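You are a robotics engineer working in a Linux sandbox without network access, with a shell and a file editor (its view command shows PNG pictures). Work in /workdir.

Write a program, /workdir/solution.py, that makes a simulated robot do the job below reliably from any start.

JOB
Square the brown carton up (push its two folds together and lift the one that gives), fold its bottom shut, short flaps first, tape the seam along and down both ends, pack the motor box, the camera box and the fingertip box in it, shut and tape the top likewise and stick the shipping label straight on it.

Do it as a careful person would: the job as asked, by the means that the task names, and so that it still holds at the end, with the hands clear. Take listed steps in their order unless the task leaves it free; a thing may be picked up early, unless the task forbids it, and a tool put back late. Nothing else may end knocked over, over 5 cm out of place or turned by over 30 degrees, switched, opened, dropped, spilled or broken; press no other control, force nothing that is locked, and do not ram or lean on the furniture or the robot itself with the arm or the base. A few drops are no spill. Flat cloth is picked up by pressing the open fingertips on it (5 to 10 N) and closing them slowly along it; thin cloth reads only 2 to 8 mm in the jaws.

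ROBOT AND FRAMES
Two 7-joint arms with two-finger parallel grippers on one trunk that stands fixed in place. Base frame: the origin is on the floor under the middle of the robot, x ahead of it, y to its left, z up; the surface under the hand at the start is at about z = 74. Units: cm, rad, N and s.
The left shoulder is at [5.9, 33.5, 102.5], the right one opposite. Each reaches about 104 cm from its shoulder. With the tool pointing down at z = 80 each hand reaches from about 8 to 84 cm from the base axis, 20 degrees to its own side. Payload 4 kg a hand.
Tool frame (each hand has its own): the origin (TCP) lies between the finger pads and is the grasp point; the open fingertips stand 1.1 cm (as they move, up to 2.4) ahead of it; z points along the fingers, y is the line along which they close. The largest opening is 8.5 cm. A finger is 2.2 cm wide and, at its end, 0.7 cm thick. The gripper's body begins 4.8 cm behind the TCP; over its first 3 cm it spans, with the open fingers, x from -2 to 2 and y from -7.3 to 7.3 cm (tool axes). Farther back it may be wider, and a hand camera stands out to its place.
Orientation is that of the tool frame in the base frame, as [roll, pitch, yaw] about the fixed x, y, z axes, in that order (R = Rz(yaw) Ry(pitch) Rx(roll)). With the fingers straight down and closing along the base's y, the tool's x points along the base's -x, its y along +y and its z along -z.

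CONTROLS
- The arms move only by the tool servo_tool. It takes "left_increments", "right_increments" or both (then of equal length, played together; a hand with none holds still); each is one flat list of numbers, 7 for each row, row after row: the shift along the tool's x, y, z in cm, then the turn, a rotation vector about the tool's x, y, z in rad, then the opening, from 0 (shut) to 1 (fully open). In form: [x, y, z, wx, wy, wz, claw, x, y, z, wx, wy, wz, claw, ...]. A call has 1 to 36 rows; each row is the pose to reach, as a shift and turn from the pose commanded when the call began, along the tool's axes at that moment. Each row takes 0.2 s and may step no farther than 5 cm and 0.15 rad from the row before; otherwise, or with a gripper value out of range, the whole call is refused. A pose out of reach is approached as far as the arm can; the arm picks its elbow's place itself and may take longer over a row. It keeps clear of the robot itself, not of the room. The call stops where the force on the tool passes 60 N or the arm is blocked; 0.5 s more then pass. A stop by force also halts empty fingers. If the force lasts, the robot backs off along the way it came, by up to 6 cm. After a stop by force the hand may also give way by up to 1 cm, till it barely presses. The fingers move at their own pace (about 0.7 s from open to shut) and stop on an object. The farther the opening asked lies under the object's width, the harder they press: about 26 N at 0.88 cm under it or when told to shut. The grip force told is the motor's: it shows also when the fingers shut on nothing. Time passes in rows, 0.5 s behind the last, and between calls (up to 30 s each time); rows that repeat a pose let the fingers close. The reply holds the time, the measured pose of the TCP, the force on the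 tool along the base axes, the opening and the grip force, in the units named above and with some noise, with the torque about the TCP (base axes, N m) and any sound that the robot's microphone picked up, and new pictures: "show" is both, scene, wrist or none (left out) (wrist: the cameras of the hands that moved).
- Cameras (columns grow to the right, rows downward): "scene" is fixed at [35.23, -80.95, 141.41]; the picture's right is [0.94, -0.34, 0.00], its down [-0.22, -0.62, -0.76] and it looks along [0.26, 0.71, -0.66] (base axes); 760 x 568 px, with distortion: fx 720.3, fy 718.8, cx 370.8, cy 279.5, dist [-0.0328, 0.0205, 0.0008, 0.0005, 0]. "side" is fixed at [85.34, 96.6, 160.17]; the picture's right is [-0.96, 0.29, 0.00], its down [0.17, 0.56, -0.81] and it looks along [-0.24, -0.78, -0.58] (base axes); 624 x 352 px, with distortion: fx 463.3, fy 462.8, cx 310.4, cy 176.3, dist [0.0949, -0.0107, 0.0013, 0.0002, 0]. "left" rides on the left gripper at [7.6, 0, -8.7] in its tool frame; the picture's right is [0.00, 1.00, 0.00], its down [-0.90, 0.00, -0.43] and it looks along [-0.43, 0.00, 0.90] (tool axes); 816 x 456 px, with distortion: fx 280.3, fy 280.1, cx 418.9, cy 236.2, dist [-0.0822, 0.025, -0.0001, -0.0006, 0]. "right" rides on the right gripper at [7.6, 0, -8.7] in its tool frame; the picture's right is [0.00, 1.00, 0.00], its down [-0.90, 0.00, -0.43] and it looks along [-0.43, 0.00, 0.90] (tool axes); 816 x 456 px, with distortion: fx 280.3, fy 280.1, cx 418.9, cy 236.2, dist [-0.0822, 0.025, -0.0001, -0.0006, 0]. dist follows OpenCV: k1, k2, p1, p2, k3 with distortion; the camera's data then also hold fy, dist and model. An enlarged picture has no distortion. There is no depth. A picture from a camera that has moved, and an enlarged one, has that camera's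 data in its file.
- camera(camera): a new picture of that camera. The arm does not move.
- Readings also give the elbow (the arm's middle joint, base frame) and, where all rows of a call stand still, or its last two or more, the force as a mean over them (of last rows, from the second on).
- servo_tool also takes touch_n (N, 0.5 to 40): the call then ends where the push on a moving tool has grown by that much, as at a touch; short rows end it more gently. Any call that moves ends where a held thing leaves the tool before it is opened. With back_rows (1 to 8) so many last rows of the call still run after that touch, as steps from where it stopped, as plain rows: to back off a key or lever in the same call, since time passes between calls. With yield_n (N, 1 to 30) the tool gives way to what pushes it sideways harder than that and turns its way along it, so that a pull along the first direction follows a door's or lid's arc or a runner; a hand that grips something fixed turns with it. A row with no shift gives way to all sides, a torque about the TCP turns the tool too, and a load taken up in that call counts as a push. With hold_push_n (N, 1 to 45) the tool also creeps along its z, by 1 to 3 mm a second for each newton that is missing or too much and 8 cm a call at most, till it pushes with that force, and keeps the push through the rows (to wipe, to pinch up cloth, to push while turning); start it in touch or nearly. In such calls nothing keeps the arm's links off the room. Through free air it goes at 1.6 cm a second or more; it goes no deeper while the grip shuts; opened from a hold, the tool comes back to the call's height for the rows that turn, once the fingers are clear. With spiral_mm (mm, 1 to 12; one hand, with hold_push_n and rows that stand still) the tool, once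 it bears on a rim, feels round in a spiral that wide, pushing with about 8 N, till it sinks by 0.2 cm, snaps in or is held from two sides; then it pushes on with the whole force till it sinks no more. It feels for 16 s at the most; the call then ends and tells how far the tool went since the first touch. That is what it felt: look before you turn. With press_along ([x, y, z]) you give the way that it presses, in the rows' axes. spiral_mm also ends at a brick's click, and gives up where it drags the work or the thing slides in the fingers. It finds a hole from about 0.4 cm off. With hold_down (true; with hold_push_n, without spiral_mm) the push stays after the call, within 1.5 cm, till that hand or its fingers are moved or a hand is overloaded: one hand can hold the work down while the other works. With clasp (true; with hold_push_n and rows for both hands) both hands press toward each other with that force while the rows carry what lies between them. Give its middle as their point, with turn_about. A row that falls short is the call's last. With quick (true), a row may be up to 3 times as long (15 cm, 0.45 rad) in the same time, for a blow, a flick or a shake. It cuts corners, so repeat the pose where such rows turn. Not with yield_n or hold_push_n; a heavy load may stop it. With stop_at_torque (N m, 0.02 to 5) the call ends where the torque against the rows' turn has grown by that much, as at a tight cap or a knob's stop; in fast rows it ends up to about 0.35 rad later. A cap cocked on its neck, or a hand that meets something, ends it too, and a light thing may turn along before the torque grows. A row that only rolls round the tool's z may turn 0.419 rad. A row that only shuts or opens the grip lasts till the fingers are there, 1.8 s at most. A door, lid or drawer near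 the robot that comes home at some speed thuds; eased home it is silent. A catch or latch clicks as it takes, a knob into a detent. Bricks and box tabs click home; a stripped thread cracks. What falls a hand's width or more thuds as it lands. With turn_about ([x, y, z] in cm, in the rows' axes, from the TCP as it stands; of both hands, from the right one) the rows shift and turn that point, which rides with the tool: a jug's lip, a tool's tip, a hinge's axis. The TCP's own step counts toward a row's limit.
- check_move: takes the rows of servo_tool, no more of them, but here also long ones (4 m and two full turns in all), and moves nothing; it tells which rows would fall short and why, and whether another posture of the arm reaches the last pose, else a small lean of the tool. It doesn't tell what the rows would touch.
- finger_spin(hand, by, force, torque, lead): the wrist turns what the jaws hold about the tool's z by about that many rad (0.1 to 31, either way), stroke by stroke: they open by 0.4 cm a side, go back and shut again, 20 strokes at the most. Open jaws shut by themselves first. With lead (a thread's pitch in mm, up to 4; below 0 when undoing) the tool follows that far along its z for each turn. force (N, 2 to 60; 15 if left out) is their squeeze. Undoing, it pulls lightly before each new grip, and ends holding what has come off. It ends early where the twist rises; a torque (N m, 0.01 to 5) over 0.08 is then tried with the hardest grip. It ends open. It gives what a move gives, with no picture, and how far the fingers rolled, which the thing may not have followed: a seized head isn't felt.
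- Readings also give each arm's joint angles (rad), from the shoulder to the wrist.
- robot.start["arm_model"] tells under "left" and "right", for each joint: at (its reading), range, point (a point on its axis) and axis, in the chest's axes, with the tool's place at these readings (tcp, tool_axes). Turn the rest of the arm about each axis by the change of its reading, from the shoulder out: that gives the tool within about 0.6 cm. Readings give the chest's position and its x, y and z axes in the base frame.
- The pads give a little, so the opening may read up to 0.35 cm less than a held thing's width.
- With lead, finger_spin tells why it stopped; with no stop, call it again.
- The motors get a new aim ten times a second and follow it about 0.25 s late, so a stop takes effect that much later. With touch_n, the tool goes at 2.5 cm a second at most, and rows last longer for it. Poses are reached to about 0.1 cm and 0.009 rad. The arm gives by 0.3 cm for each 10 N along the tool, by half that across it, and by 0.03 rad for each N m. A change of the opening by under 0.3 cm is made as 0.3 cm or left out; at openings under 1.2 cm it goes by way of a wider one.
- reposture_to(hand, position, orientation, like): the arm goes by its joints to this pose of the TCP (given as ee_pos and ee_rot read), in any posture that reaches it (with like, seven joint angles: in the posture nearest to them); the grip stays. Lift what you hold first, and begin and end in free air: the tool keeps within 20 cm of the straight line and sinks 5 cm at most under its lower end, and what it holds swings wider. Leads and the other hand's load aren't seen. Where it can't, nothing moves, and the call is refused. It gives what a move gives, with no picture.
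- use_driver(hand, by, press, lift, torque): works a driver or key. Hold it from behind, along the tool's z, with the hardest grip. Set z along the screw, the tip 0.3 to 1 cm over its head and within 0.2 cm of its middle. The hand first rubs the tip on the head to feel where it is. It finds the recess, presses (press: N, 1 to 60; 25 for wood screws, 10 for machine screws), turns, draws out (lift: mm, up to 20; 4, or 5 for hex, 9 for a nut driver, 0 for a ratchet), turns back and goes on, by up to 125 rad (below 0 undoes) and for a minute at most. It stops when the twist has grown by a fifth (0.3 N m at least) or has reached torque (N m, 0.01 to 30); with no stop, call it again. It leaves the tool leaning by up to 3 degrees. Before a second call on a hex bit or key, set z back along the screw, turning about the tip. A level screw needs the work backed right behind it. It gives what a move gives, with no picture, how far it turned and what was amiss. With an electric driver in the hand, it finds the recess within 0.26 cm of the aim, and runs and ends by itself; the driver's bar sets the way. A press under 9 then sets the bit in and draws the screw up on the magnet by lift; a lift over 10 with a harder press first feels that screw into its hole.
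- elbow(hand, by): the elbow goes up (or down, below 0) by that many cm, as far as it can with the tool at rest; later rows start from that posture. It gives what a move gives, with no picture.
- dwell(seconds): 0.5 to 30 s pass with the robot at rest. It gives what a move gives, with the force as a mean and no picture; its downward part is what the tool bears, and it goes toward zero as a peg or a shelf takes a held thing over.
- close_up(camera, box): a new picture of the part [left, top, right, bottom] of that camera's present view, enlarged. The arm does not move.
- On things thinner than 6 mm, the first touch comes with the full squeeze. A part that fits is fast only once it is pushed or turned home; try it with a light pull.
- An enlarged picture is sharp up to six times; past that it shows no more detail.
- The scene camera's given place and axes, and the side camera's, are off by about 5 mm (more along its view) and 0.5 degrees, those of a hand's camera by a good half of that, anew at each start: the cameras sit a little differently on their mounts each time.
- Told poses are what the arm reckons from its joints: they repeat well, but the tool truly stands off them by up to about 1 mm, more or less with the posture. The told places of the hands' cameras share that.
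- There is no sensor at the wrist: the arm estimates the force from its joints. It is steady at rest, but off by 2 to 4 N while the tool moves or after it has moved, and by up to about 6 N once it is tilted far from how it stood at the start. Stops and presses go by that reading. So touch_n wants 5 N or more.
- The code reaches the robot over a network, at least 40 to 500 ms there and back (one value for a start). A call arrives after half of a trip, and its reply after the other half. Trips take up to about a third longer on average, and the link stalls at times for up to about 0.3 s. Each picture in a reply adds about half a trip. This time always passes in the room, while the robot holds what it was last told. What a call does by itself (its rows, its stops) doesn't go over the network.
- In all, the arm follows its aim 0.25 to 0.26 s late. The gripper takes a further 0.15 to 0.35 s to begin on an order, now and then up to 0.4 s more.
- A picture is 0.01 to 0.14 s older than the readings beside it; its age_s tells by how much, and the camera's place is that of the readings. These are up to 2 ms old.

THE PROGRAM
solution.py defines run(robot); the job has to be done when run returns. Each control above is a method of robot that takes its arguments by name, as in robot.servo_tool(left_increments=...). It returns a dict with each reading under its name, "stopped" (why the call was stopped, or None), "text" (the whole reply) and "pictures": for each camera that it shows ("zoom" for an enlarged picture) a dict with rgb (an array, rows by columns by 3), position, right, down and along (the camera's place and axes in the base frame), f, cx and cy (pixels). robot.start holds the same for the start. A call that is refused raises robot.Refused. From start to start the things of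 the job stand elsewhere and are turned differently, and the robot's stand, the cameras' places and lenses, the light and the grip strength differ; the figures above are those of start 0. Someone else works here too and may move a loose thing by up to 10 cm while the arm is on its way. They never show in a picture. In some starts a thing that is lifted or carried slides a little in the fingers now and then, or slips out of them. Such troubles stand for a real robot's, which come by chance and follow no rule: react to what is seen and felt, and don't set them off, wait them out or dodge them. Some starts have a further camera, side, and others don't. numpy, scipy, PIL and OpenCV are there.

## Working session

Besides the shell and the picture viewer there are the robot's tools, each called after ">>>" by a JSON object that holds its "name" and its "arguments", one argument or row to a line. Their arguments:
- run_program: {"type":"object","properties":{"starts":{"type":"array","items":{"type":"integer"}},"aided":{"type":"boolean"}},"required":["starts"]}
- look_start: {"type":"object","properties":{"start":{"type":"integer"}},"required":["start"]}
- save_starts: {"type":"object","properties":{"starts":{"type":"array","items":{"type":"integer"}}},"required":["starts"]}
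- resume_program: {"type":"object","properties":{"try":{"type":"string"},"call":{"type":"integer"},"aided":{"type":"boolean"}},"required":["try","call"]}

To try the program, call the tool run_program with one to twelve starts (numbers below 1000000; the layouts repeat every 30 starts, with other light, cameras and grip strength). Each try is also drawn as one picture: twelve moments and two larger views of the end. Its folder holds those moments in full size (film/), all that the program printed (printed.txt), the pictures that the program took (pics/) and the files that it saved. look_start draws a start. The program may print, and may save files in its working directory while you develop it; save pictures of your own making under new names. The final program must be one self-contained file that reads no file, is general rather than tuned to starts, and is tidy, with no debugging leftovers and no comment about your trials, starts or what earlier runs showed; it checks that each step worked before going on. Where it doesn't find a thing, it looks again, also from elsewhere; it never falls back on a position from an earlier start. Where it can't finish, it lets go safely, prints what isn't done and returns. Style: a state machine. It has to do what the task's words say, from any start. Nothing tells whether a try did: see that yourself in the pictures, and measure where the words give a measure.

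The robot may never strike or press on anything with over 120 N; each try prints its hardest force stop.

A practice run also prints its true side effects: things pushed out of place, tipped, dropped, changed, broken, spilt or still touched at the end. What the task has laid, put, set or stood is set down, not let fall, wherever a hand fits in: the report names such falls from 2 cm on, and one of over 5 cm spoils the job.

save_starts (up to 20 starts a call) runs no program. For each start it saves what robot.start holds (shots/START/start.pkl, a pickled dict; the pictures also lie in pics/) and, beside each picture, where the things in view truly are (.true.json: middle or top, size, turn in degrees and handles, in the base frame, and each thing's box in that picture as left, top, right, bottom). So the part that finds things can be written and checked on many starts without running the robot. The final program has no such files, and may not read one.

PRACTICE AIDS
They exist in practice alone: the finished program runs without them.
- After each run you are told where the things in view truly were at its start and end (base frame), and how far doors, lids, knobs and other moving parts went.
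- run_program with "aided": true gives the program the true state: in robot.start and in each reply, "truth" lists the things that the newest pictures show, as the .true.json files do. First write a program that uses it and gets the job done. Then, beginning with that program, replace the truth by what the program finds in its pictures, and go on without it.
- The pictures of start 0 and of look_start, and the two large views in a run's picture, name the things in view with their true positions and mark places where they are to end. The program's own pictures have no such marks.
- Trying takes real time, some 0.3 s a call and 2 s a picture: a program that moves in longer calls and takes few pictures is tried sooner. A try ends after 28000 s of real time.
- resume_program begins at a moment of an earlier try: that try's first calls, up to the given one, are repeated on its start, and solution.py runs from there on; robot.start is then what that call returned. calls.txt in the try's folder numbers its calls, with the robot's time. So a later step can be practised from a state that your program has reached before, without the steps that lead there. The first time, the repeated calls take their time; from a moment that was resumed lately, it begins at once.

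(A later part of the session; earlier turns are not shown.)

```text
truly, at the start (base frame, cm): brown carton middle [41.7, -20.8, 74.2], turned -69.0 degrees; motor box middle [30.7, -2.8, 76.0], turned 20.0 degrees; brown carton inside top [37.5, -22.4, 83.4], turned -69.0 degrees; camera box middle [40.6, 13.4, 75.7], turned 158.0 degrees; fingertip box middle [44.9, 3.4, 75.5], turned 12.0 degrees; shipping label middle [56.2, 0.6, 81.5], turned -97.0 degrees; brown carton back wall middle [48.2, -37.8, 75.2], turned to 178.0 degrees (shut 90.0, open 0.0); brown carton right wall middle [48.9, -39.6, 74.5], turned to 2.0 degrees (shut 90.0, open 0.0); brown carton back top flap middle [57.3, -34.3, 75.2], turned to 0.0 degrees (shut 90.0, open 0.0); brown carton right top flap middle [57.6, -36.2, 74.5], turned to -0.0 degrees (shut 90.0, open 0.0); masking tape middle [53.5, 17.0, 75.2], turned -90.0 degrees; brown carton back bottom flap middle [39.2, -41.2, 75.2], turned to 0.0 degrees (shut 90.0, open 0.0); brown carton right bottom flap middle [40.2, -42.9, 74.5], turned to -0.0 degrees (shut 90.0, open 0.0); label feeder middle [58.8, 0.3, 77.7], turned -97.0 degrees; leaflet middle [79.9, -24.9, 87.3], turned -95.0 degrees; brown carton front top flap middle [50.7, -17.3, 74.2], turned to 0.0 degrees (shut 90.0, open 0.0)
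truly, at the end (base frame, cm): brown carton middle [57.2, -23.4, 79.2], turned -74.0 degrees; motor box middle [51.0, -21.7, 76.7], turned 15.0 degrees; camera box middle [43.7, -23.7, 76.5], turned -164.0 degrees; fingertip box middle [47.4, -29.7, 76.2], turned 16.0 degrees; shipping label middle [51.5, -25.2, 84.5], turned -165.0 degrees; brown carton right top flap middle [50.0, -32.6, 83.9], turned to 89.9 degrees (shut 90.0, open 0.0); brown carton back top flap middle [44.0, -27.8, 84.3], turned to 90.1 degrees (shut 90.0, open 0.0); brown carton right wall middle [51.4, -37.0, 79.2], turned to 88.2 degrees (shut 90.0, open 0.0); brown carton front top flap middle [52.8, -24.6, 84.3], turned to 90.2 degrees (shut 90.0, open 0.0); brown carton back wall middle [39.5, -29.0, 79.2], turned to 91.8 degrees (shut 90.0, open 0.0); brown carton left top flap middle [46.7, -19.9, 83.9], turned to 89.9 degrees (shut 90.0, open 0.0); brown carton back bottom flap middle [44.0, -27.8, 74.2], turned to 90.0 degrees (shut 90.0, open 0.0); red tape gun middle [45.8, -69.6, 76.9], turned 10.0 degrees; brown carton front bottom flap middle [52.8, -24.6, 74.2], turned to 90.0 degrees (shut 90.0, open 0.0); brown carton left wall middle [45.3, -15.5, 79.2], turned to 88.2 degrees (shut 90.0, open 0.0)
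truly, parts that move: brown carton back wall turns from 90 (shut) to 0 (open) degrees: 178 at the start, 45 to 178 on the way, 91.8 at the end; brown carton right wall turns from 90 (shut) to 0 (open) degrees: 2 at the start, 2 to 135 on the way, 88.2 at the end; brown carton back top flap turns from 90 (shut) to 0 (open) degrees: 0 at the start, 0 to 90.3 on the way, 90.1 at the end; brown carton right top flap turns from 90 (shut) to 0 (open) degrees: -0 at the start, -0 to 114.1 on the way, 89.9 at the end; brown carton back bottom flap turns from 90 (shut) to 0 (open) degrees: 0 at the start, 0 to 90.4 on the way, 90 at the end; brown carton right bottom flap turns from 90 (shut) to 0 (open) degrees: -0 at the start, -0 to 158.3 on the way, 89.7 at the end; brown carton front top flap turns from 90 (shut) to 0 (open) degrees: 0 at the start, -0.6 to 90.3 on the way, 90.2 at the end; brown carton front bottom flap turns from 90 (shut) to 0 (open) degrees: 0 at the start, 0 to 90.4 on the way, 90 at the end
The carton is packed, taped and labelled.

start 325: the program ran to its end; ended at 1210 s after 488 calls; force stops 0; side effects: none; picture: runs/061_start325/film.png
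truly, at the start (base frame, cm): brown carton middle [42.0, -13.2, 74.2], turned -89.0 degrees; motor box middle [40.6, 14.0, 76.0], turned 15.0 degrees; brown carton inside top [37.5, -13.3, 83.4], turned -89.0 degrees; camera box middle [47.7, 5.9, 75.7], turned 94.0 degrees; fingertip box middle [48.5, 29.1, 75.5], turned 101.0 degrees; shipping label middle [59.2, 14.0, 81.5], turned -70.0 degrees; brown carton left wall middle [42.0, -11.3, 74.9], turned to 2.0 degrees (shut 90.0, open 0.0); brown carton left top flap middle [51.2, -11.2, 74.9], turned to 0.0 degrees (shut 90.0, open 0.0); brown carton front top flap middle [51.7, -13.1, 74.2], turned to 0.0 degrees (shut 90.0, open 0.0); brown carton left bottom flap middle [32.7, -11.5, 74.9], turned to 0.0 degrees (shut 90.0, open 0.0); label feeder middle [61.6, 14.9, 77.7], turned -70.0 degrees; brown carton front bottom flap middle [32.3, -13.4, 74.2], turned to 0.0 degrees (shut 90.0, open 0.0); brown carton back wall middle [42.3, -31.4, 75.2], turned to 178.0 degrees (shut 90.0, open 0.0); brown carton back top flap middle [51.9, -31.3, 75.2], turned to 0.0 degrees (shut 90.0, open 0.0); brown carton right wall middle [42.3, -33.4, 74.5], turned to 2.0 degrees (shut 90.0, open 0.0); brown carton back bottom flap middle [32.6, -31.6, 75.2], turned to 0.0 degrees (shut 90.0, open 0.0)
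truly, at the end (base frame, cm): brown carton middle [57.5, -15.7, 79.2], turned -76.0 degrees; motor box middle [51.5, -14.1, 76.7], turned 14.0 degrees; brown carton inside top [48.5, -18.0, 74.8], turned -76.0 degrees; camera box middle [43.8, -15.9, 76.5], turned 14.0 degrees; fingertip box middle [51.4, -20.9, 76.2], turned 14.0 degrees; shipping label middle [52.1, -17.1, 84.5], turned -166.0 degrees; brown carton right top flap middle [50.0, -24.6, 83.9], turned to 89.9 degrees (shut 90.0, open 0.0); red tape gun middle [50.8, -54.6, 76.9], turned 9.0 degrees; brown carton right wall middle [51.3, -29.1, 79.2], turned to 88.6 degrees (shut 90.0, open 0.0); brown carton back top flap middle [44.1, -19.6, 84.3], turned to 90.1 degrees (shut 90.0, open 0.0); brown carton back wall middle [39.6, -20.7, 79.2], turned to 91.4 degrees (shut 90.0, open 0.0); brown carton front top flap middle [53.0, -16.9, 84.3], turned to 90.2 degrees (shut 90.0, open 0.0); masking tape middle [58.5, 32.0, 75.2], turned -90.0 degrees; pen pot middle [52.5, -72.0, 78.9], turned -90.0 degrees; brown carton left top flap middle [47.0, -11.8, 83.9], turned to 89.9 degrees (shut 90.0, open 0.0)
truly, parts that move: brown carton left wall turns from 90 (shut) to 0 (open) degrees: 2 at the start, 2 to 135 on the way, 88.6 at the end; brown carton left top flap turns from 90 (shut) to 0 (open) degrees: 0 at the start, 0 to 112.1 on the way, 89.9 at the end; brown carton front top flap turns from 90 (shut) to 0 (open) degrees: 0 at the start, 0 to 90.3 on the way, 90.2 at the end; brown carton left bottom flap turns from 90 (shut) to 0 (open) degrees: 0 at the start, 0 to 155.9 on the way, 89.7 at the end; brown carton front bottom flap turns from 90 (shut) to 0 (open) degrees: 0 at the start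, -0.1 to 90.3 on the way, 90 at the end; brown carton back wall turns from 90 (shut) to 0 (open) degrees: 178 at the start, 45 to 178 on the way, 91.4 at the end; brown carton back top flap turns from 90 (shut) to 0 (open) degrees: 0 at the start, 0 to 90.4 on the way, 90.1 at the end; brown carton right wall turns from 90 (shut) to 0 (open) degrees: 2 at the start, 2 to 135 on the way, 88.6 at the end
The carton is packed, taped and labelled.

start 326: the program ran to its end; ended at 1201 s after 516 calls; force stops 0; side effects: none; picture: runs/061_start326/film.png
truly, at the start (base frame, cm): brown carton middle [47.1, -20.7, 74.2], turned -92.0 degrees; motor box middle [28.0, 2.8, 76.0], turned -9.0 degrees; brown carton inside top [42.7, -20.6, 83.4], turned -92.0 degrees; camera box middle [42.0, 16.6, 75.7], turned 97.0 degrees; fingertip box middle [44.7, 0.6, 75.5], turned 85.0 degrees; shipping label middle [54.0, 8.0, 81.5], turned -90.0 degrees; label feeder middle [56.6, 8.0, 77.7], turned -90.0 degrees; masking tape middle [53.5, 27.0, 75.2], turned -90.0 degrees; brown carton back wall middle [46.5, -38.9, 75.2], turned to 178.0 degrees (shut 90.0, open 0.0); brown carton back bottom flap middle [36.9, -38.6, 75.2], turned to 0.0 degrees (shut 90.0, open 0.0); parts bin middle [79.5, 17.0, 80.2], turned -90.0 degrees; brown carton back top flap middle [56.2, -39.2, 75.2], turned to 0.0 degrees (shut 90.0, open 0.0); brown carton left wall middle [47.2, -18.8, 74.9], turned to 2.0 degrees (shut 90.0, open 0.0); brown carton front bottom flap middle [37.5, -20.4, 74.2], turned to 0.0 degrees (shut 90.0, open 0.0); brown carton left bottom flap middle [37.9, -18.5, 74.9], turned to 0.0 degrees (shut 90.0, open 0.0); brown carton left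 top flap middle [56.5, -19.1, 74.9], turned to 0.0 degrees (shut 90.0, open 0.0)
truly, at the end (base frame, cm): brown carton middle [56.9, -15.1, 79.2], turned -73.0 degrees; motor box middle [50.9, -13.5, 76.7], turned 17.0 degrees; brown carton inside top [48.0, -17.8, 74.8], turned -73.0 degrees; fingertip box middle [47.0, -21.5, 76.2], turned 17.0 degrees; shipping label middle [51.4, -17.0, 84.5], turned -163.0 degrees; brown carton right top flap middle [49.9, -24.4, 83.9], turned to 89.9 degrees (shut 90.0, open 0.0); red tape gun middle [46.0, -59.9, 76.9], turned 9.0 degrees; brown carton right wall middle [51.4, -28.8, 79.2], turned to 88.3 degrees (shut 90.0, open 0.0); brown carton back top flap middle [43.7, -19.7, 84.3], turned to 90.1 degrees (shut 90.0, open 0.0); brown carton back wall middle [39.3, -21.1, 79.2], turned to 91.7 degrees (shut 90.0, open 0.0); brown carton front top flap middle [52.5, -16.5, 84.3], turned to 90.2 degrees (shut 90.0, open 0.0); masking tape middle [53.5, 27.0, 75.2], turned -90.0 degrees; brown carton left top flap middle [46.2, -11.8, 83.9], turned to 89.9 degrees (shut 90.0, open 0.0)
truly, parts that move: brown carton back wall turns from 90 (shut) to 0 (open) degrees: 178 at the start, 45 to 178 on the way, 91.7 at the end; brown carton back bottom flap turns from 90 (shut) to 0 (open) degrees: 0 at the start, 0 to 90.4 on the way, 90 at the end; brown carton back top flap turns from 90 (shut) to 0 (open) degrees: 0 at the start, -0.4 to 90.4 on the way, 90.1 at the end; brown carton left wall turns from 90 (shut) to 0 (open) degrees: 2 at the start, 2 to 135 on the way, 88.3 at the end; brown carton front bottom flap turns from 90 (shut) to 0 (open) degrees: 0 at the start, -0.1 to 90.4 on the way, 90 at the end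; brown carton left bottom flap turns from 90 (shut) to 0 (open) degrees: 0 at the start, 0 to 159.5 on the way, 89.7 at the end; brown carton left top flap turns from 90 (shut) to 0 (open) degrees: 0 at the start, 0 to 112.8 on the way, 89.9 at the end; brown carton front top flap turns from 90 (shut) to 0 (open) degrees: 0 at the start, 0 to 90.3 on the way, 90.2 at the end
The carton is packed, taped and labelled.

start 308: the program ran to its end; ended at 1141 s after 511 calls; force stops 0; side effects: none; picture: runs/061_start308/film.png
truly, at the start (base frame, cm): brown carton middle [60.7, -20.5, 74.2], turned -94.0 degrees; motor box middle [42.6, -2.2, 76.0], turned -47.0 degrees; brown carton inside top [56.2, -20.2, 83.4], turned -94.0 degrees; camera box middle [44.3, 13.9, 75.7], turned -29.0 degrees; fingertip box middle [52.8, -1.9, 75.5], turned -92.0 degrees; shipping label middle [64.1, -0.6, 81.5], turned -95.0 degrees; label feeder middle [66.7, -0.9, 77.7], turned -95.0 degrees; brown carton back bottom flap middle [49.6, -37.9, 75.2], turned to 0.0 degrees (shut 90.0, open 0.0); brown carton right bottom flap middle [49.9, -39.9, 74.5], turned to -0.0 degrees (shut 90.0, open 0.0); brown carton front bottom flap middle [51.0, -19.8, 74.2], turned to 0.0 degrees (shut 90.0, open 0.0); brown carton left bottom flap middle [51.6, -17.9, 74.9], turned to 0.0 degrees (shut 90.0, open 0.0); masking tape middle [63.5, 22.0, 75.2], turned -90.0 degrees; brown carton back wall middle [59.3, -38.7, 75.2], turned to 178.0 degrees (shut 90.0, open 0.0); brown carton right wall middle [59.1, -40.6, 74.5], turned to 2.0 degrees (shut 90.0, open 0.0); brown carton left wall middle [60.8, -18.6, 74.9], turned to 2.0 degrees (shut 90.0, open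 0.0); brown carton back top flap middle [68.9, -39.4, 75.2], turned to 0.0 degrees (shut 90.0, open 0.0)
truly, at the end (base frame, cm): brown carton middle [57.2, -23.0, 79.2], turned -73.0 degrees; motor box middle [51.1, -21.4, 76.7], turned 17.0 degrees; brown carton inside top [48.3, -25.8, 74.8], turned -73.0 degrees; camera box middle [43.2, -23.9, 76.5], turned 17.0 degrees; fingertip box middle [47.4, -29.6, 76.2], turned -163.0 degrees; shipping label middle [51.6, -24.7, 84.5], turned -162.0 degrees; brown carton right top flap middle [50.3, -32.3, 83.9], turned to 89.9 degrees (shut 90.0, open 0.0); brown carton back top flap middle [44.0, -27.6, 84.3], turned to 90.1 degrees (shut 90.0, open 0.0); brown carton right wall middle [51.7, -36.6, 79.2], turned to 88.6 degrees (shut 90.0, open 0.0); brown carton front top flap middle [52.8, -24.4, 84.3], turned to 90.2 degrees (shut 90.0, open 0.0); brown carton back wall middle [39.6, -28.9, 79.2], turned to 91.4 degrees (shut 90.0, open 0.0); brown carton left top flap middle [46.5, -19.7, 83.9], turned to 89.9 degrees (shut 90.0, open 0.0); brown carton back bottom flap middle [44.0, -27.6, 74.2], turned to 90.0 degrees (shut 90.0, open 0.0); red tape gun middle [55.9, -64.6, 76.9], turned 10.0 degrees; brown carton front bottom flap middle [52.8, -24.4, 74.2], turned to 90.0 degrees (shut 90.0, open 0.0)
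truly, parts that move: brown carton back bottom flap turns from 90 (shut) to 0 (open) degrees: 0 at the start, 0 to 90.4 on the way, 90 at the end; brown carton right bottom flap turns from 90 (shut) to 0 (open) degrees: -0 at the start, -0 to 161.3 on the way, 89.7 at the end; brown carton front bottom flap turns from 90 (shut) to 0 (open) degrees: 0 at the start, 0 to 90.4 on the way, 90 at the end; brown carton left bottom flap turns from 90 (shut) to 0 (open) degrees: 0 at the start, 0 to 158.4 on the way, 89.7 at the end; brown carton back wall turns from 90 (shut) to 0 (open) degrees: 178 at the start, 45 to 178 on the way, 91.4 at the end; brown carton right wall turns from 90 (shut) to 0 (open) degrees: 2 at the start, 2 to 135 on the way, 88.6 at the end; brown carton left wall turns from 90 (shut) to 0 (open) degrees: 2 at the start, 2 to 135 on the way, 88.6 at the end; brown carton back top flap turns from 90 (shut) to 0 (open) degrees: 0 at the start, 0 to 90.4 on the way, 90.1 at the end
The carton is packed, taped and labelled.

start 313: the program ran to its end; ended at 1126 s after 497 calls; force stops 0; side effects: none; picture: runs/061_start313/film.png
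truly, at the start (base frame, cm): brown carton middle [42.5, -15.9, 74.2], turned -90.0 degrees; motor box middle [30.8, 0.1, 76.0], turned 112.0 degrees; brown carton inside top [38.0, -15.9, 83.4], turned -90.0 degrees; camera box middle [29.5, 16.9, 75.7], turned 8.0 degrees; fingertip box middle [42.0, 16.0, 75.5], turned -117.0 degrees; shipping label middle [54.0, 8.0, 81.5], turned -90.0 degrees; label feeder middle [56.6, 8.0, 77.7], turned -90.0 degrees; masking tape middle [53.5, 27.0, 75.2], turned -90.0 degrees; brown carton back wall middle [42.5, -34.1, 75.2], turned to 178.0 degrees (shut 90.0, open 0.0); brown carton back top flap middle [52.2, -34.1, 75.2], turned to 0.0 degrees (shut 90.0, open 0.0); brown carton right wall middle [42.5, -36.0, 74.5], turned to 2.0 degrees (shut 90.0, open 0.0); brown carton right top flap middle [51.8, -36.0, 74.5], turned to -0.0 degrees (shut 90.0, open 0.0); brown carton back bottom flap middle [32.8, -34.1, 75.2], turned to 0.0 degrees (shut 90.0, open 0.0); brown carton right bottom flap middle [33.2, -36.0, 74.5], turned to -0.0 degrees (shut 90.0, open 0.0); parts bin middle [79.5, 17.0, 80.2], turned -90.0 degrees; brown carton left wall middle [42.5, -14.0, 74.9], turned to 2.0 degrees (shut 90.0, open 0.0)
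truly, at the end (base frame, cm): brown carton middle [57.7, -17.6, 79.2], turned -75.0 degrees; motor box middle [51.5, -16.1, 76.7], turned -165.0 degrees; brown carton inside top [48.8, -20.0, 74.8], turned -75.0 degrees; camera box middle [44.3, -18.1, 76.5], turned 15.0 degrees; fingertip box middle [47.9, -23.8, 76.2], turned -165.0 degrees; shipping label middle [52.4, -19.2, 84.5], turned -165.0 degrees; brown carton right top flap middle [50.5, -26.5, 83.9], turned to 89.9 degrees (shut 90.0, open 0.0); brown carton back top flap middle [44.3, -21.5, 84.3], turned to 90.1 degrees (shut 90.0, open 0.0); brown carton right wall middle [51.7, -31.0, 79.2], turned to 89.0 degrees (shut 90.0, open 0.0); red tape gun middle [45.8, -59.8, 76.9], turned 9.0 degrees; brown carton back wall middle [39.9, -22.7, 79.2], turned to 91.0 degrees (shut 90.0, open 0.0); brown carton front top flap middle [53.3, -18.8, 84.3], turned to 90.2 degrees (shut 90.0, open 0.0); masking tape middle [53.5, 27.0, 75.2], turned -90.0 degrees; brown carton left top flap middle [47.2, -13.8, 83.9], turned to 89.9 degrees (shut 90.0, open 0.0)
truly, parts that move: brown carton back wall turns from 90 (shut) to 0 (open) degrees: 178 at the start, 45 to 178 on the way, 91 at the end; brown carton back top flap turns from 90 (shut) to 0 (open) degrees: 0 at the start, 0 to 90.4 on the way, 90.1 at the end; brown carton right wall turns from 90 (shut) to 0 (open) degrees: 2 at the start, 2 to 135 on the way, 89 at the end; brown carton right top flap turns from 90 (shut) to 0 (open) degrees: -0 at the start, -0 to 113.4 on the way, 89.9 at the end; brown carton back bottom flap turns from 90 (shut) to 0 (open) degrees: 0 at the start, 0 to 90.5 on the way, 90 at the end; brown carton right bottom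 flap turns from 90 (shut) to 0 (open) degrees: -0 at the start, -0 to 162.6 on the way, 89.7 at the end; brown carton left wall turns from 90 (shut) to 0 (open) degrees: 2 at the start, 2 to 135 on the way, 89 at the end; brown carton front top flap turns from 90 (shut) to 0 (open) degrees: 0 at the start, 0 to 90.3 on the way, 90.2 at the end
return_gun: stopped (right hand): the held thing left the tool; the commanded pose is now the measured one
The gun has slipped from the jaws.
The gun has slipped from the jaws.
fetch_gun: stopped (right hand): the held thing left the tool; the commanded pose is now the measured one
The carton is packed, taped and labelled.

start 312: the program ran to its end; ended at 1137 s after 441 calls; force stops 0; side effects: none; picture: runs/061_start312/film.png
truly, at the start (base frame, cm): brown carton middle [51.0, -23.7, 74.2], turned -83.0 degrees; motor box middle [40.4, -1.1, 76.0], turned 7.0 degrees; brown carton inside top [46.6, -24.3, 83.4], turned -83.0 degrees; camera box middle [47.6, 9.0, 75.7], turned 12.0 degrees; fingertip box middle [54.3, -0.4, 75.5], turned 90.0 degrees; shipping label middle [67.0, 5.7, 81.5], turned -83.0 degrees; brown carton left bottom flap middle [41.5, -23.0, 74.9], turned to 0.0 degrees (shut 90.0, open 0.0); brown carton front bottom flap middle [41.4, -24.9, 74.2], turned to 0.0 degrees (shut 90.0, open 0.0); brown carton left wall middle [50.7, -21.8, 74.9], turned to 2.0 degrees (shut 90.0, open 0.0); brown carton back bottom flap middle [43.7, -43.0, 75.2], turned to 0.0 degrees (shut 90.0, open 0.0); brown carton back wall middle [53.3, -41.7, 75.2], turned to 178.0 degrees (shut 90.0, open 0.0); brown carton right bottom flap middle [44.3, -44.8, 74.5], turned to -0.0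 degrees (shut 90.0, open 0.0); brown carton right wall middle [53.5, -43.7, 74.5], turned to 2.0 degrees (shut 90.0, open 0.0); brown carton left top flap middle [60.0, -20.6, 74.9], turned to 0.0 degrees (shut 90.0, open 0.0); brown carton front top flap middle [60.6, -22.5, 74.2], turned to 0.0 degrees (shut 90.0, open 0.0); brown carton back top flap middle [62.9, -40.5, 75.2], turned to 0.0 degrees (shut 90.0, open 0.0)
truly, at the end (base frame, cm): brown carton middle [55.1, -22.1, 79.2], turned -79.0 degrees; motor box middle [49.2, -20.0, 76.7], turned 12.0 degrees; brown carton inside top [46.0, -23.9, 74.8], turned -79.0 degrees; camera box middle [41.0, -21.6, 76.5], turned 12.0 degrees; fingertip box middle [44.9, -27.6, 76.2], turned 12.0 degrees; shipping label middle [49.9, -23.4, 84.5], turned -168.0 degrees; brown carton right top flap middle [47.2, -30.7, 83.9], turned to 89.9 degrees (shut 90.0, open 0.0); brown carton back top flap middle [41.6, -25.4, 84.3], turned to 90.1 degrees (shut 90.0, open 0.0); brown carton right wall middle [48.2, -35.2, 79.2], turned to 87.9 degrees (shut 90.0, open 0.0); brown carton front top flap middle [50.6, -23.0, 84.3], turned to 90.2 degrees (shut 90.0, open 0.0); brown carton back wall middle [37.0, -26.3, 79.2], turned to 92.1 degrees (shut 90.0, open 0.0); brown carton left top flap middle [45.0, -17.8, 83.9], turned to 89.9 degrees (shut 90.0, open 0.0); red tape gun middle [56.0, -64.5, 76.9], turned 9.0 degrees; brown carton back bottom flap middle [41.6, -25.4, 74.2], turned to 90.0 degrees (shut 90.0, open 0.0)
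truly, parts that move: brown carton left bottom flap turns from 90 (shut) to 0 (open) degrees: 0 at the start, 0 to 155.8 on the way, 89.7 at the end; brown carton front bottom flap turns from 90 (shut) to 0 (open) degrees: 0 at the start, 0 to 90.3 on the way, 90 at the end; brown carton left wall turns from 90 (shut) to 0 (open) degrees: 2 at the start, 2 to 135 on the way, 87.9 at the end; brown carton back bottom flap turns from 90 (shut) to 0 (open) degrees: 0 at the start, 0 to 90.4 on the way, 90 at the end; brown carton back wall turns from 90 (shut) to 0 (open) degrees: 178 at the start, 45 to 178 on the way, 92.1 at the end; brown carton right bottom flap turns from 90 (shut) to 0 (open) degrees: -0 at the start, -0 to 164.4 on the way, 89.7 at the end; brown carton right wall turns from 90 (shut) to 0 (open) degrees: 2 at the start, 2 to 135 on the way, 87.9 at the end; brown carton left top flap turns from 90 (shut) to 0 (open) degrees: 0 at the start, 0 to 112.6 on the way, 89.9 at the end
The carton is packed, taped and labelled.

start 300: the program ran to its end; ended at 1300 s after 485 calls; force stops 0; side effects: none; picture: runs/061_start300/film.png
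truly, at the start (base frame, cm): brown carton middle [61.8, -15.9, 74.2], turned -95.0 degrees; motor box middle [43.8, 5.2, 76.0], turned -66.0 degrees; brown carton inside top [57.3, -15.5, 83.4], turned -95.0 degrees; camera box middle [43.2, 29.3, 75.7], turned -32.0 degrees; fingertip box middle [45.1, 16.9, 75.5], turned 45.0 degrees; shipping label middle [65.6, 15.7, 81.5], turned -83.0 degrees; masking tape middle [63.5, 32.0, 75.2], turned -90.0 degrees; label feeder middle [68.2, 16.1, 77.7], turned -83.0 degrees; brown carton left bottom flap middle [52.7, -13.2, 74.9], turned to 0.0 degrees (shut 90.0, open 0.0); brown carton front bottom flap middle [52.1, -15.1, 74.2], turned to 0.0 degrees (shut 90.0, open 0.0); brown carton back bottom flap middle [50.5, -33.2, 75.2], turned to 0.0 degrees (shut 90.0, open 0.0); brown carton left wall middle [62.0, -14.0, 74.9], turned to 2.0 degrees (shut 90.0, open 0.0); brown carton right bottom flap middle [50.8, -35.1, 74.5], turned to -0.0 degrees (shut 90.0, open 0.0); brown carton back wall middle [60.2, -34.0, 75.2], turned to 178.0 degrees (shut 90.0, open 0.0); brown carton right wall middle [60.0, -35.9, 74.5], turned to 2.0 degrees (shut 90.0, open 0.0); brown carton left top flap middle [71.2, -14.8, 74.9], turned to 0.0 degrees (shut 90.0, open 0.0)
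truly, at the end (base frame, cm): brown carton middle [57.1, -15.3, 79.2], turned -72.0 degrees; motor box middle [50.9, -13.7, 76.7], turned 18.0 degrees; brown carton inside top [48.2, -18.1, 74.8], turned -72.0 degrees; camera box middle [42.9, -16.2, 76.5], turned 18.0 degrees; fingertip box middle [51.1, -20.5, 76.2], turned 18.0 degrees; shipping label middle [51.8, -17.1, 84.5], turned -163.0 degrees; brown carton right top flap middle [50.2, -24.5, 83.9], turned to 89.9 degrees (shut 90.0, open 0.0); brown carton back top flap middle [43.9, -19.8, 84.3], turned to 90.1 degrees (shut 90.0, open 0.0); brown carton right wall middle [51.7, -28.9, 79.2], turned to 88.9 degrees (shut 90.0, open 0.0); red tape gun middle [56.0, -54.8, 76.9], turned 10.0 degrees; brown carton back wall middle [39.5, -21.2, 79.2], turned to 91.1 degrees (shut 90.0, open 0.0); brown carton front top flap middle [52.7, -16.7, 84.3], turned to 90.2 degrees (shut 90.0, open 0.0); brown carton left top flap middle [46.4, -12.0, 83.9], turned to 89.9 degrees (shut 90.0, open 0.0); masking tape middle [63.5, 32.0, 75.2], turned -90.0 degrees
truly, parts that move: brown carton left bottom flap turns from 90 (shut) to 0 (open) degrees: 0 at the start, 0 to 156.2 on the way, 89.7 at the end; brown carton front bottom flap turns from 90 (shut) to 0 (open) degrees: 0 at the start, 0 to 90.4 on the way, 90 at the end; brown carton back bottom flap turns from 90 (shut) to 0 (open) degrees: 0 at the start, 0 to 90.4 on the way, 90 at the end; brown carton left wall turns from 90 (shut) to 0 (open) degrees: 2 at the start, 2 to 135 on the way, 88.9 at the end; brown carton right bottom flap turns from 90 (shut) to 0 (open) degrees: -0 at the start, -0 to 162.7 on the way, 89.7 at the end; brown carton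 back wall turns from 90 (shut) to 0 (open) degrees: 178 at the start, 45 to 178 on the way, 91.1 at the end; brown carton right wall turns from 90 (shut) to 0 (open) degrees: 2 at the start, 2 to 135 on the way, 88.9 at the end; brown carton left top flap turns from 90 (shut) to 0 (open) degrees: 0 at the start, 0 to 112.8 on the way, 89.9 at the end
return_gun: stopped (right hand): the held thing left the tool; the commanded pose is now the measured one
The gun has slipped from the jaws.
pack: the camera box has been moved
The carton is packed, taped and labelled.

start 303: the program ran to its end; ended at 1152 s after 459 calls; force stops 0; side effects: none; picture: runs/061_start303/film.png
truly, at the start (base frame, cm): brown carton middle [59.2, -23.9, 74.2], turned -88.0 degrees; motor box middle [39.1, 3.6, 76.0], turned -106.0 degrees; brown carton inside top [54.8, -24.1, 83.4], turned -88.0 degrees; camera box middle [43.4, 16.1, 75.7], turned 116.0 degrees; fingertip box middle [51.5, -2.5, 75.5], turned 63.0 degrees; shipping label middle [64.0, 3.0, 81.5], turned -90.0 degrees; label feeder middle [66.6, 3.0, 77.7], turned -90.0 degrees; masking tape middle [63.5, 22.0, 75.2], turned -90.0 degrees; brown carton left bottom flap middle [49.9, -22.3, 74.9], turned to 0.0 degrees (shut 90.0, open 0.0); brown carton front bottom flap middle [49.5, -24.3, 74.2], turned to 0.0 degrees (shut 90.0, open 0.0); brown carton back bottom flap middle [50.2, -42.4, 75.2], turned to 0.0 degrees (shut 90.0, open 0.0); brown carton right bottom flap middle [50.7, -44.3, 74.5], turned to -0.0 degrees (shut 90.0, open 0.0); brown carton left wall middle [59.1, -22.0, 74.9], turned to 2.0 degrees (shut 90.0, open 0.0); brown carton back wall middle [59.9,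 -42.1, 75.2], turned to 178.0 degrees (shut 90.0, open 0.0); brown carton right wall middle [60.0, -44.0, 74.5], turned to 2.0 degrees (shut 90.0, open 0.0); brown carton left top flap middle [68.4, -21.6, 74.9], turned to 0.0 degrees (shut 90.0, open 0.0)
truly, at the end (base frame, cm): brown carton middle [56.0, -22.7, 79.2], turned -80.0 degrees; motor box middle [50.2, -20.5, 76.7], turned -170.0 degrees; brown carton inside top [46.9, -24.3, 74.8], turned -80.0 degrees; camera box middle [42.1, -22.0, 76.5], turned 10.0 degrees; fingertip box middle [45.5, -28.1, 76.2], turned 10.0 degrees; shipping label middle [50.6, -23.8, 84.5], turned -170.0 degrees; brown carton right top flap middle [48.0, -30.9, 83.9], turned to 89.9 degrees (shut 90.0, open 0.0); brown carton back top flap middle [42.3, -25.3, 84.3], turned to 90.1 degrees (shut 90.0, open 0.0); brown carton right wall middle [48.8, -35.4, 79.2], turned to 89.3 degrees (shut 90.0, open 0.0); brown carton front top flap middle [51.5, -23.5, 84.3], turned to 90.2 degrees (shut 90.0, open 0.0); brown carton back wall middle [37.8, -26.1, 79.2], turned to 90.7 degrees (shut 90.0, open 0.0); brown carton left top flap middle [45.8, -17.9, 83.9], turned to 89.9 degrees (shut 90.0, open 0.0); red tape gun middle [55.7, -64.9, 76.9], turned 9.0 degrees; brown carton back bottom flap middle [42.3, -25.3, 74.2], turned to 90.0 degrees (shut 90.0, open 0.0)
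truly, parts that move: brown carton left bottom flap turns from 90 (shut) to 0 (open) degrees: 0 at the start, 0 to 161.3 on the way, 89.7 at the end; brown carton front bottom flap turns from 90 (shut) to 0 (open) degrees: 0 at the start, 0 to 90.5 on the way, 90 at the end; brown carton back bottom flap turns from 90 (shut) to 0 (open) degrees: 0 at the start, 0 to 90.5 on the way, 90 at the end; brown carton right bottom flap turns from 90 (shut) to 0 (open) degrees: -0 at the start, -0 to 159.9 on the way, 89.7 at the end; brown carton left wall turns from 90 (shut) to 0 (open) degrees: 2 at the start, 2 to 135 on the way, 89.3 at the end; brown carton back wall turns from 90 (shut) to 0 (open) degrees: 178 at the start, 45 to 178 on the way, 90.7 at the end; brown carton right wall turns from 90 (shut) to 0 (open) degrees: 2 at the start, 2 to 135 on the way, 89.3 at the end; brown carton left top flap turns from 90 (shut) to 0 (open) degrees: 0 at the start, 0 to 112.7 on the way, 89.9 at the end
The carton is packed, taped and labelled.

start 304: the program ran to its end; ended at 1288 s after 657 calls; force stops 0; side effects: none; picture: runs/061_start304/film.png
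truly, at the start (base frame, cm): brown carton middle [45.9, -9.4, 74.2], turned -106.0 degrees; motor box middle [41.4, 39.0, 76.0], turned -169.0 degrees; brown carton inside top [41.6, -8.2, 83.4], turned -106.0 degrees; camera box middle [37.5, 28.1, 75.7], turned 19.0 degrees; fingertip box middle [34.8, 16.6, 75.5], turned -3.0 degrees; shipping label middle [47.4, 17.9, 81.5], turned -88.0 degrees; brown carton left top flap middle [55.3, -10.2, 74.9], turned to 0.0 degrees (shut 90.0, open 0.0); brown carton front top flap middle [55.2, -12.2, 74.2], turned to 0.0 degrees (shut 90.0, open 0.0); brown carton left wall middle [46.4, -7.6, 74.9], turned to 2.0 degrees (shut 90.0, open 0.0); brown carton back top flap middle [50.1, -29.6, 75.2], turned to 0.0 degrees (shut 90.0, open 0.0); brown carton left bottom flap middle [37.5, -5.0, 74.9], turned to 0.0 degrees (shut 90.0, open 0.0); brown carton front bottom flap middle [36.6, -6.7, 74.2], turned to 0.0 degrees (shut 90.0, open 0.0); brown carton back wall middle [40.8, -26.9, 75.2], turned to 178.0 degrees (shut 90.0, open 0.0); brown carton right top flap middle [49.2, -31.3, 74.5], turned to -0.0 degrees (shut 90.0, open 0.0); label feeder middle [50.0, 18.0, 77.7], turned -88.0 degrees; brown carton right wall middle [40.2, -28.8, 74.5], turned to 2.0 degrees (shut 90.0, open 0.0)
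truly, at the end (base frame, cm): brown carton middle [57.8, -9.5, 79.2], turned -75.0 degrees; motor box middle [51.8, -7.4, 76.7], turned -165.0 degrees; brown carton inside top [48.8, -11.8, 74.8], turned -75.0 degrees; camera box middle [43.6, -9.9, 76.5], turned -165.0 degrees; fingertip box middle [47.4, -15.7, 76.2], turned 14.0 degrees; shipping label middle [47.4, 17.9, 81.5], turned -88.0 degrees; red tape gun middle [45.5, -49.8, 76.9], turned 10.0 degrees; masking tape middle [53.5, 37.0, 75.2], turned -90.0 degrees; brown carton back top flap middle [43.5, -13.7, 87.1], turned to 52.9 degrees (shut 90.0, open 0.0); pen pot middle [47.5, -67.0, 78.9], turned -90.0 degrees; brown carton right top flap middle [50.4, -18.4, 84.0], turned to 88.7 degrees (shut 90.0, open 0.0); brown carton right wall middle [51.7, -22.9, 79.2], turned to 88.5 degrees (shut 90.0, open 0.0)
truly, parts that move: brown carton left top flap turns from 90 (shut) to 0 (open) degrees: 0 at the start, 0 to 113.2 on the way, 88.6 at the end; brown carton front top flap turns from 90 (shut) to 0 (open) degrees: 0 at the start, 0 to 89.5 on the way, 48.6 at the end; brown carton left wall turns from 90 (shut) to 0 (open) degrees: 2 at the start, 2 to 135 on the way, 88.5 at the end; brown carton back top flap turns from 90 (shut) to 0 (open) degrees: 0 at the start, -0.1 to 90.4 on the way, 52.9 at the end; brown carton left bottom flap turns from 90 (shut) to 0 (open) degrees: 0 at the start, 0 to 163.2 on the way, 89.8 at the end; brown carton front bottom flap turns from 90 (shut) to 0 (open) degrees: 0 at the start, -0.1 to 90.4 on the way, 90.1 at the end; brown carton back wall turns from 90 (shut) to 0 (open) degrees: 178 at the start, 45 to 178 on the way, 91.5 at the end; brown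 carton right top flap turns from 90 (shut) to 0 (open) degrees: -0 at the start, -0 to 112.9 on the way, 88.7 at the end
Not done: tape the top, stick the label on.
```

```bash
cd /workdir; grep -E '^(==|[a-z]|T|N|  > (watch|station|see|plan|measure_grip|gun_grip))|STOP' runs/061_start304/log.txt | awk '/== fold_top/{f=1} f' | cut -c1-170 | head -120
```

```text
== fold_top  call 331  t 747  cpu 97
  > plan left #3 cost 3.7
  > plan right #0 cost 0.4
  > plan right #0 cost 0.7
== fold_top  call 354  t 808  cpu 99
  > watch Carton(48.8 -12.0 14.8 -90.0 91.9 88.0 88.0 49.5 47.9 1.0) true ('?', '', '')
== fetch_gun  call 360  t 818  cpu 100
  > see gun True Place(45.5 -49.8 9.6) true None
  > gun_grip_at Grip(-5.8 0.5 45.0 0.0 -1.0)
  > plan right #0 cost 3.5
  > see gun True Place(45.9 -49.8 10.0) true None
== tape  call 371  t 842  cpu 102
  > measure_grip True Grip(-6.1 0.6 47.8 0.0 -1.0)
== return_gun  call 372  t 842  cpu 104
  > measure_grip True Grip(-6.1 0.6 47.8 0.0 -1.0)
  > plan right #0 cost 4.7
  > measure_grip True Grip(-6.0 0.6 47.8 0.0 -1.0)
  #380 852s return_gun:12 S r[40.2, -52.4, 77.3] F[1.0, 0.0, -3.0] w2.20 STOP stopped in row 13 (right hand): the force on the tool changed by as much as was asked; the c
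== fetch_gun  call 382  t 856  cpu 105
  > see gun True Place(45.6 -49.9 9.6) true None
  > gun_grip_at Grip(-5.8 0.5 45.0 0.0 -1.0)
  > plan right #0 cost 2.9
  > see gun True Place(45.7 -49.9 10.0) true None
== tape  call 391  t 872  cpu 107
  > measure_grip True Grip(-6.2 0.9 47.9 0.0 -1.0)
== return_gun  call 392  t 872  cpu 108
  > measure_grip True Grip(-6.2 0.8 47.9 0.0 -1.0)
  > plan right #0 cost 4.8
  > measure_grip True Grip(-6.2 0.9 47.9 0.0 -1.0)
  #399 882s return_gun:12 S r[40.0, -52.5, 77.3] F[1.0, 1.0, -4.0] w2.20 STOP stopped in row 14 (right hand): the force on the tool changed by as much as was asked; the c
== fetch_gun  call 401  t 886  cpu 110
  > see gun True Place(45.6 -49.9 10.0) true None
  > gun_grip_at Grip(-5.8 0.5 45.0 0.0 -1.0)
  > plan right #0 cost 2.6
  > see gun True Place(45.6 -49.9 10.0) true None
== tape  call 410  t 902  cpu 112
  > measure_grip True Grip(-6.0 0.5 47.6 0.0 -1.0)
== return_gun  call 411  t 902  cpu 113
  > measure_grip True Grip(-5.9 0.4 47.4 0.0 -1.0)
  > plan right #0 cost 4.5
  > measure_grip True Grip(-6.0 0.6 47.4 0.0 -1.0)
  #419 912s return_gun:12 S r[40.4, -52.5, 77.3] F[2.0, -0.0, -4.0] w2.20 STOP stopped in row 13 (right hand): the force on the tool changed by as much as was asked; the 
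== fetch_gun  call 421  t 916  cpu 114
  > see gun True Place(45.8 -50.0 10.0) true None
  > gun_grip_at Grip(-5.8 0.5 45.0 0.0 -1.0)
  > plan right #0 cost 2.6
  > see gun True Place(45.9 -50.0 10.0) true None
== tape  call 430  t 932  cpu 117
  > measure_grip True Grip(-6.0 0.4 48.1 0.0 -1.0)
== return_gun  call 431  t 932  cpu 118
  > measure_grip True Grip(-6.0 0.4 48.3 0.0 -1.0)
  > plan right #0 cost 4.7
  > measure_grip True Grip(-6.0 0.4 48.3 0.0 -1.0)
  #439 943s return_gun:12 S r[40.3, -52.5, 77.3] F[2.0, 0.0, -3.0] w2.20 STOP stopped in row 13 (right hand): the force on the tool changed by as much as was asked; the c
== fetch_gun  call 441  t 947  cpu 119
  > see gun True Place(45.8 -49.9 10.0) true None
  > gun_grip_at Grip(-5.8 0.5 45.0 0.0 -1.0)
  > plan right #0 cost 2.6
  > see gun True Place(45.9 -49.9 10.0) true None
== tape  call 450  t 964  cpu 122
  > measure_grip True Grip(-6.1 0.9 47.2 0.0 -1.0)
== return_gun  call 451  t 964  cpu 123
  > measure_grip True Grip(-6.1 0.8 47.2 0.0 -1.0)
  > plan right #0 cost 4.6
  > measure_grip True Grip(-6.1 0.9 47.2 0.0 -1.0)
  #459 974s return_gun:12 S r[40.2, -52.4, 77.3] F[1.0, 0.0, -5.0] w2.20 STOP stopped in row 13 (right hand): the force on the tool changed by as much as was asked; the c
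== fetch_gun  call 461  t 978  cpu 125
  > see gun True Place(45.8 -49.9 9.2) true None
  > gun_grip_at Grip(-5.8 0.5 45.0 0.0 -1.0)
  > plan right #0 cost 3.1
  > see gun True Place(45.9 -49.8 9.6) true None
== tape  call 470  t 994  cpu 127
  > measure_grip True Grip(-6.0 0.9 47.2 0.0 -1.0)
== return_gun  call 471  t 994  cpu 128
  > measure_grip True Grip(-6.0 0.7 47.2 0.0 -1.0)
  > plan right #0 cost 4.5
  > measure_grip True Grip(-6.0 0.8 47.6 0.0 -1.0)
  #476 1002s return_gun:12 S r[40.3, -52.4, 77.3] F[2.0, -0.0, -3.0] w2.20 STOP stopped in row 13 (right hand): the force on the tool changed by as much as was asked; the
== fetch_gun  call 478  t 1006  cpu 129
  > see gun True Place(45.6 -49.8 10.0) true None
  > gun_grip_at Grip(-5.8 0.5 45.0 0.0 -1.0)
  > plan right #0 cost 2.7
  > see gun True Place(45.8 -49.8 10.4) true None
== tape  call 487  t 1022  cpu 132
  > measure_grip True Grip(-6.1 0.8 47.2 0.0 -1.0)
== return_gun  call 488  t 1022  cpu 133
  > measure_grip True Grip(-6.1 0.7 47.2 0.0 -1.0)
  > plan right #0 cost 4.6
  > measure_grip True Grip(-6.0 0.7 47.4 0.0 -1.0)
  #496 1032s return_gun:12 S r[40.3, -52.5, 77.3] F[1.0, 0.0, -4.0] w2.20 STOP stopped in row 13 (right hand): the force on the tool changed by as much as was asked; the 
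== fetch_gun  call 498  t 1036  cpu 134
  > see gun True Place(45.8 -50.0 10.0) true None
  > gun_grip_at Grip(-5.8 0.5 45.0 0.0 -1.0)
  > plan right #0 cost 2.6
  > see gun True Place(45.8 -50.0 10.0) true None
== tape  call 507  t 1052  cpu 137
  > measure_grip True Grip(-6.0 0.8 47.4 0.0 -1.0)
== return_gun  call 508  t 1052  cpu 138
  > measure_grip True Grip(-5.9 0.6 47.4 0.0 -1.0)
  > plan right #0 cost 4.5
  > measure_grip True Grip(-6.0 0.8 47.6 0.0 -1.0)
  #516 1063s return_gun:12 S r[40.3, -52.6, 77.3] F[1.0, 1.0, -4.0] w2.20 STOP stopped in row 13 (right hand): the force on the tool changed by as much as was asked; the 
== fetch_gun  call 518  t 1067  cpu 139
  > see gun True Place(45.6 -50.0 10.0) true None
  > gun_grip_at Grip(-5.8 0.5 45.0 0.0 -1.0)
  > plan right #0 cost 2.6
  > see gun True Place(45.6 -50.0 10.0) true None
== tape  call 527  t 1084  cpu 143
  > measure_grip True Grip(-6.0 0.7 47.2 0.0 -1.0)
== return_gun  call 528  t 1084  cpu 144
  > measure_grip True Grip(-6.0 0.7 47.2 0.0 -1.0)
  > plan right #0 cost 4.5
  > measure_grip True Grip(-6.0 0.7 47.2 0.0 -1.0)
  #536 1095s return_gun:12 S r[40.3, -52.4, 77.3] F[1.0, 1.0, -4.0] w2.20 STOP stopped in row 13 (right hand): the force on the tool changed by as much as was asked; the 
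== fetch_gun  call 538  t 1099  cpu 146
  > see gun True Place(45.8 -49.9 10.0) true None
  > gun_grip_at Grip(-5.8 0.5 45.0 0.0 -1.0)
  > plan right #0 cost 2.6
  > see gun True Place(45.8 -49.9 10.0) true None
== tape  call 547  t 1116  cpu 149
```

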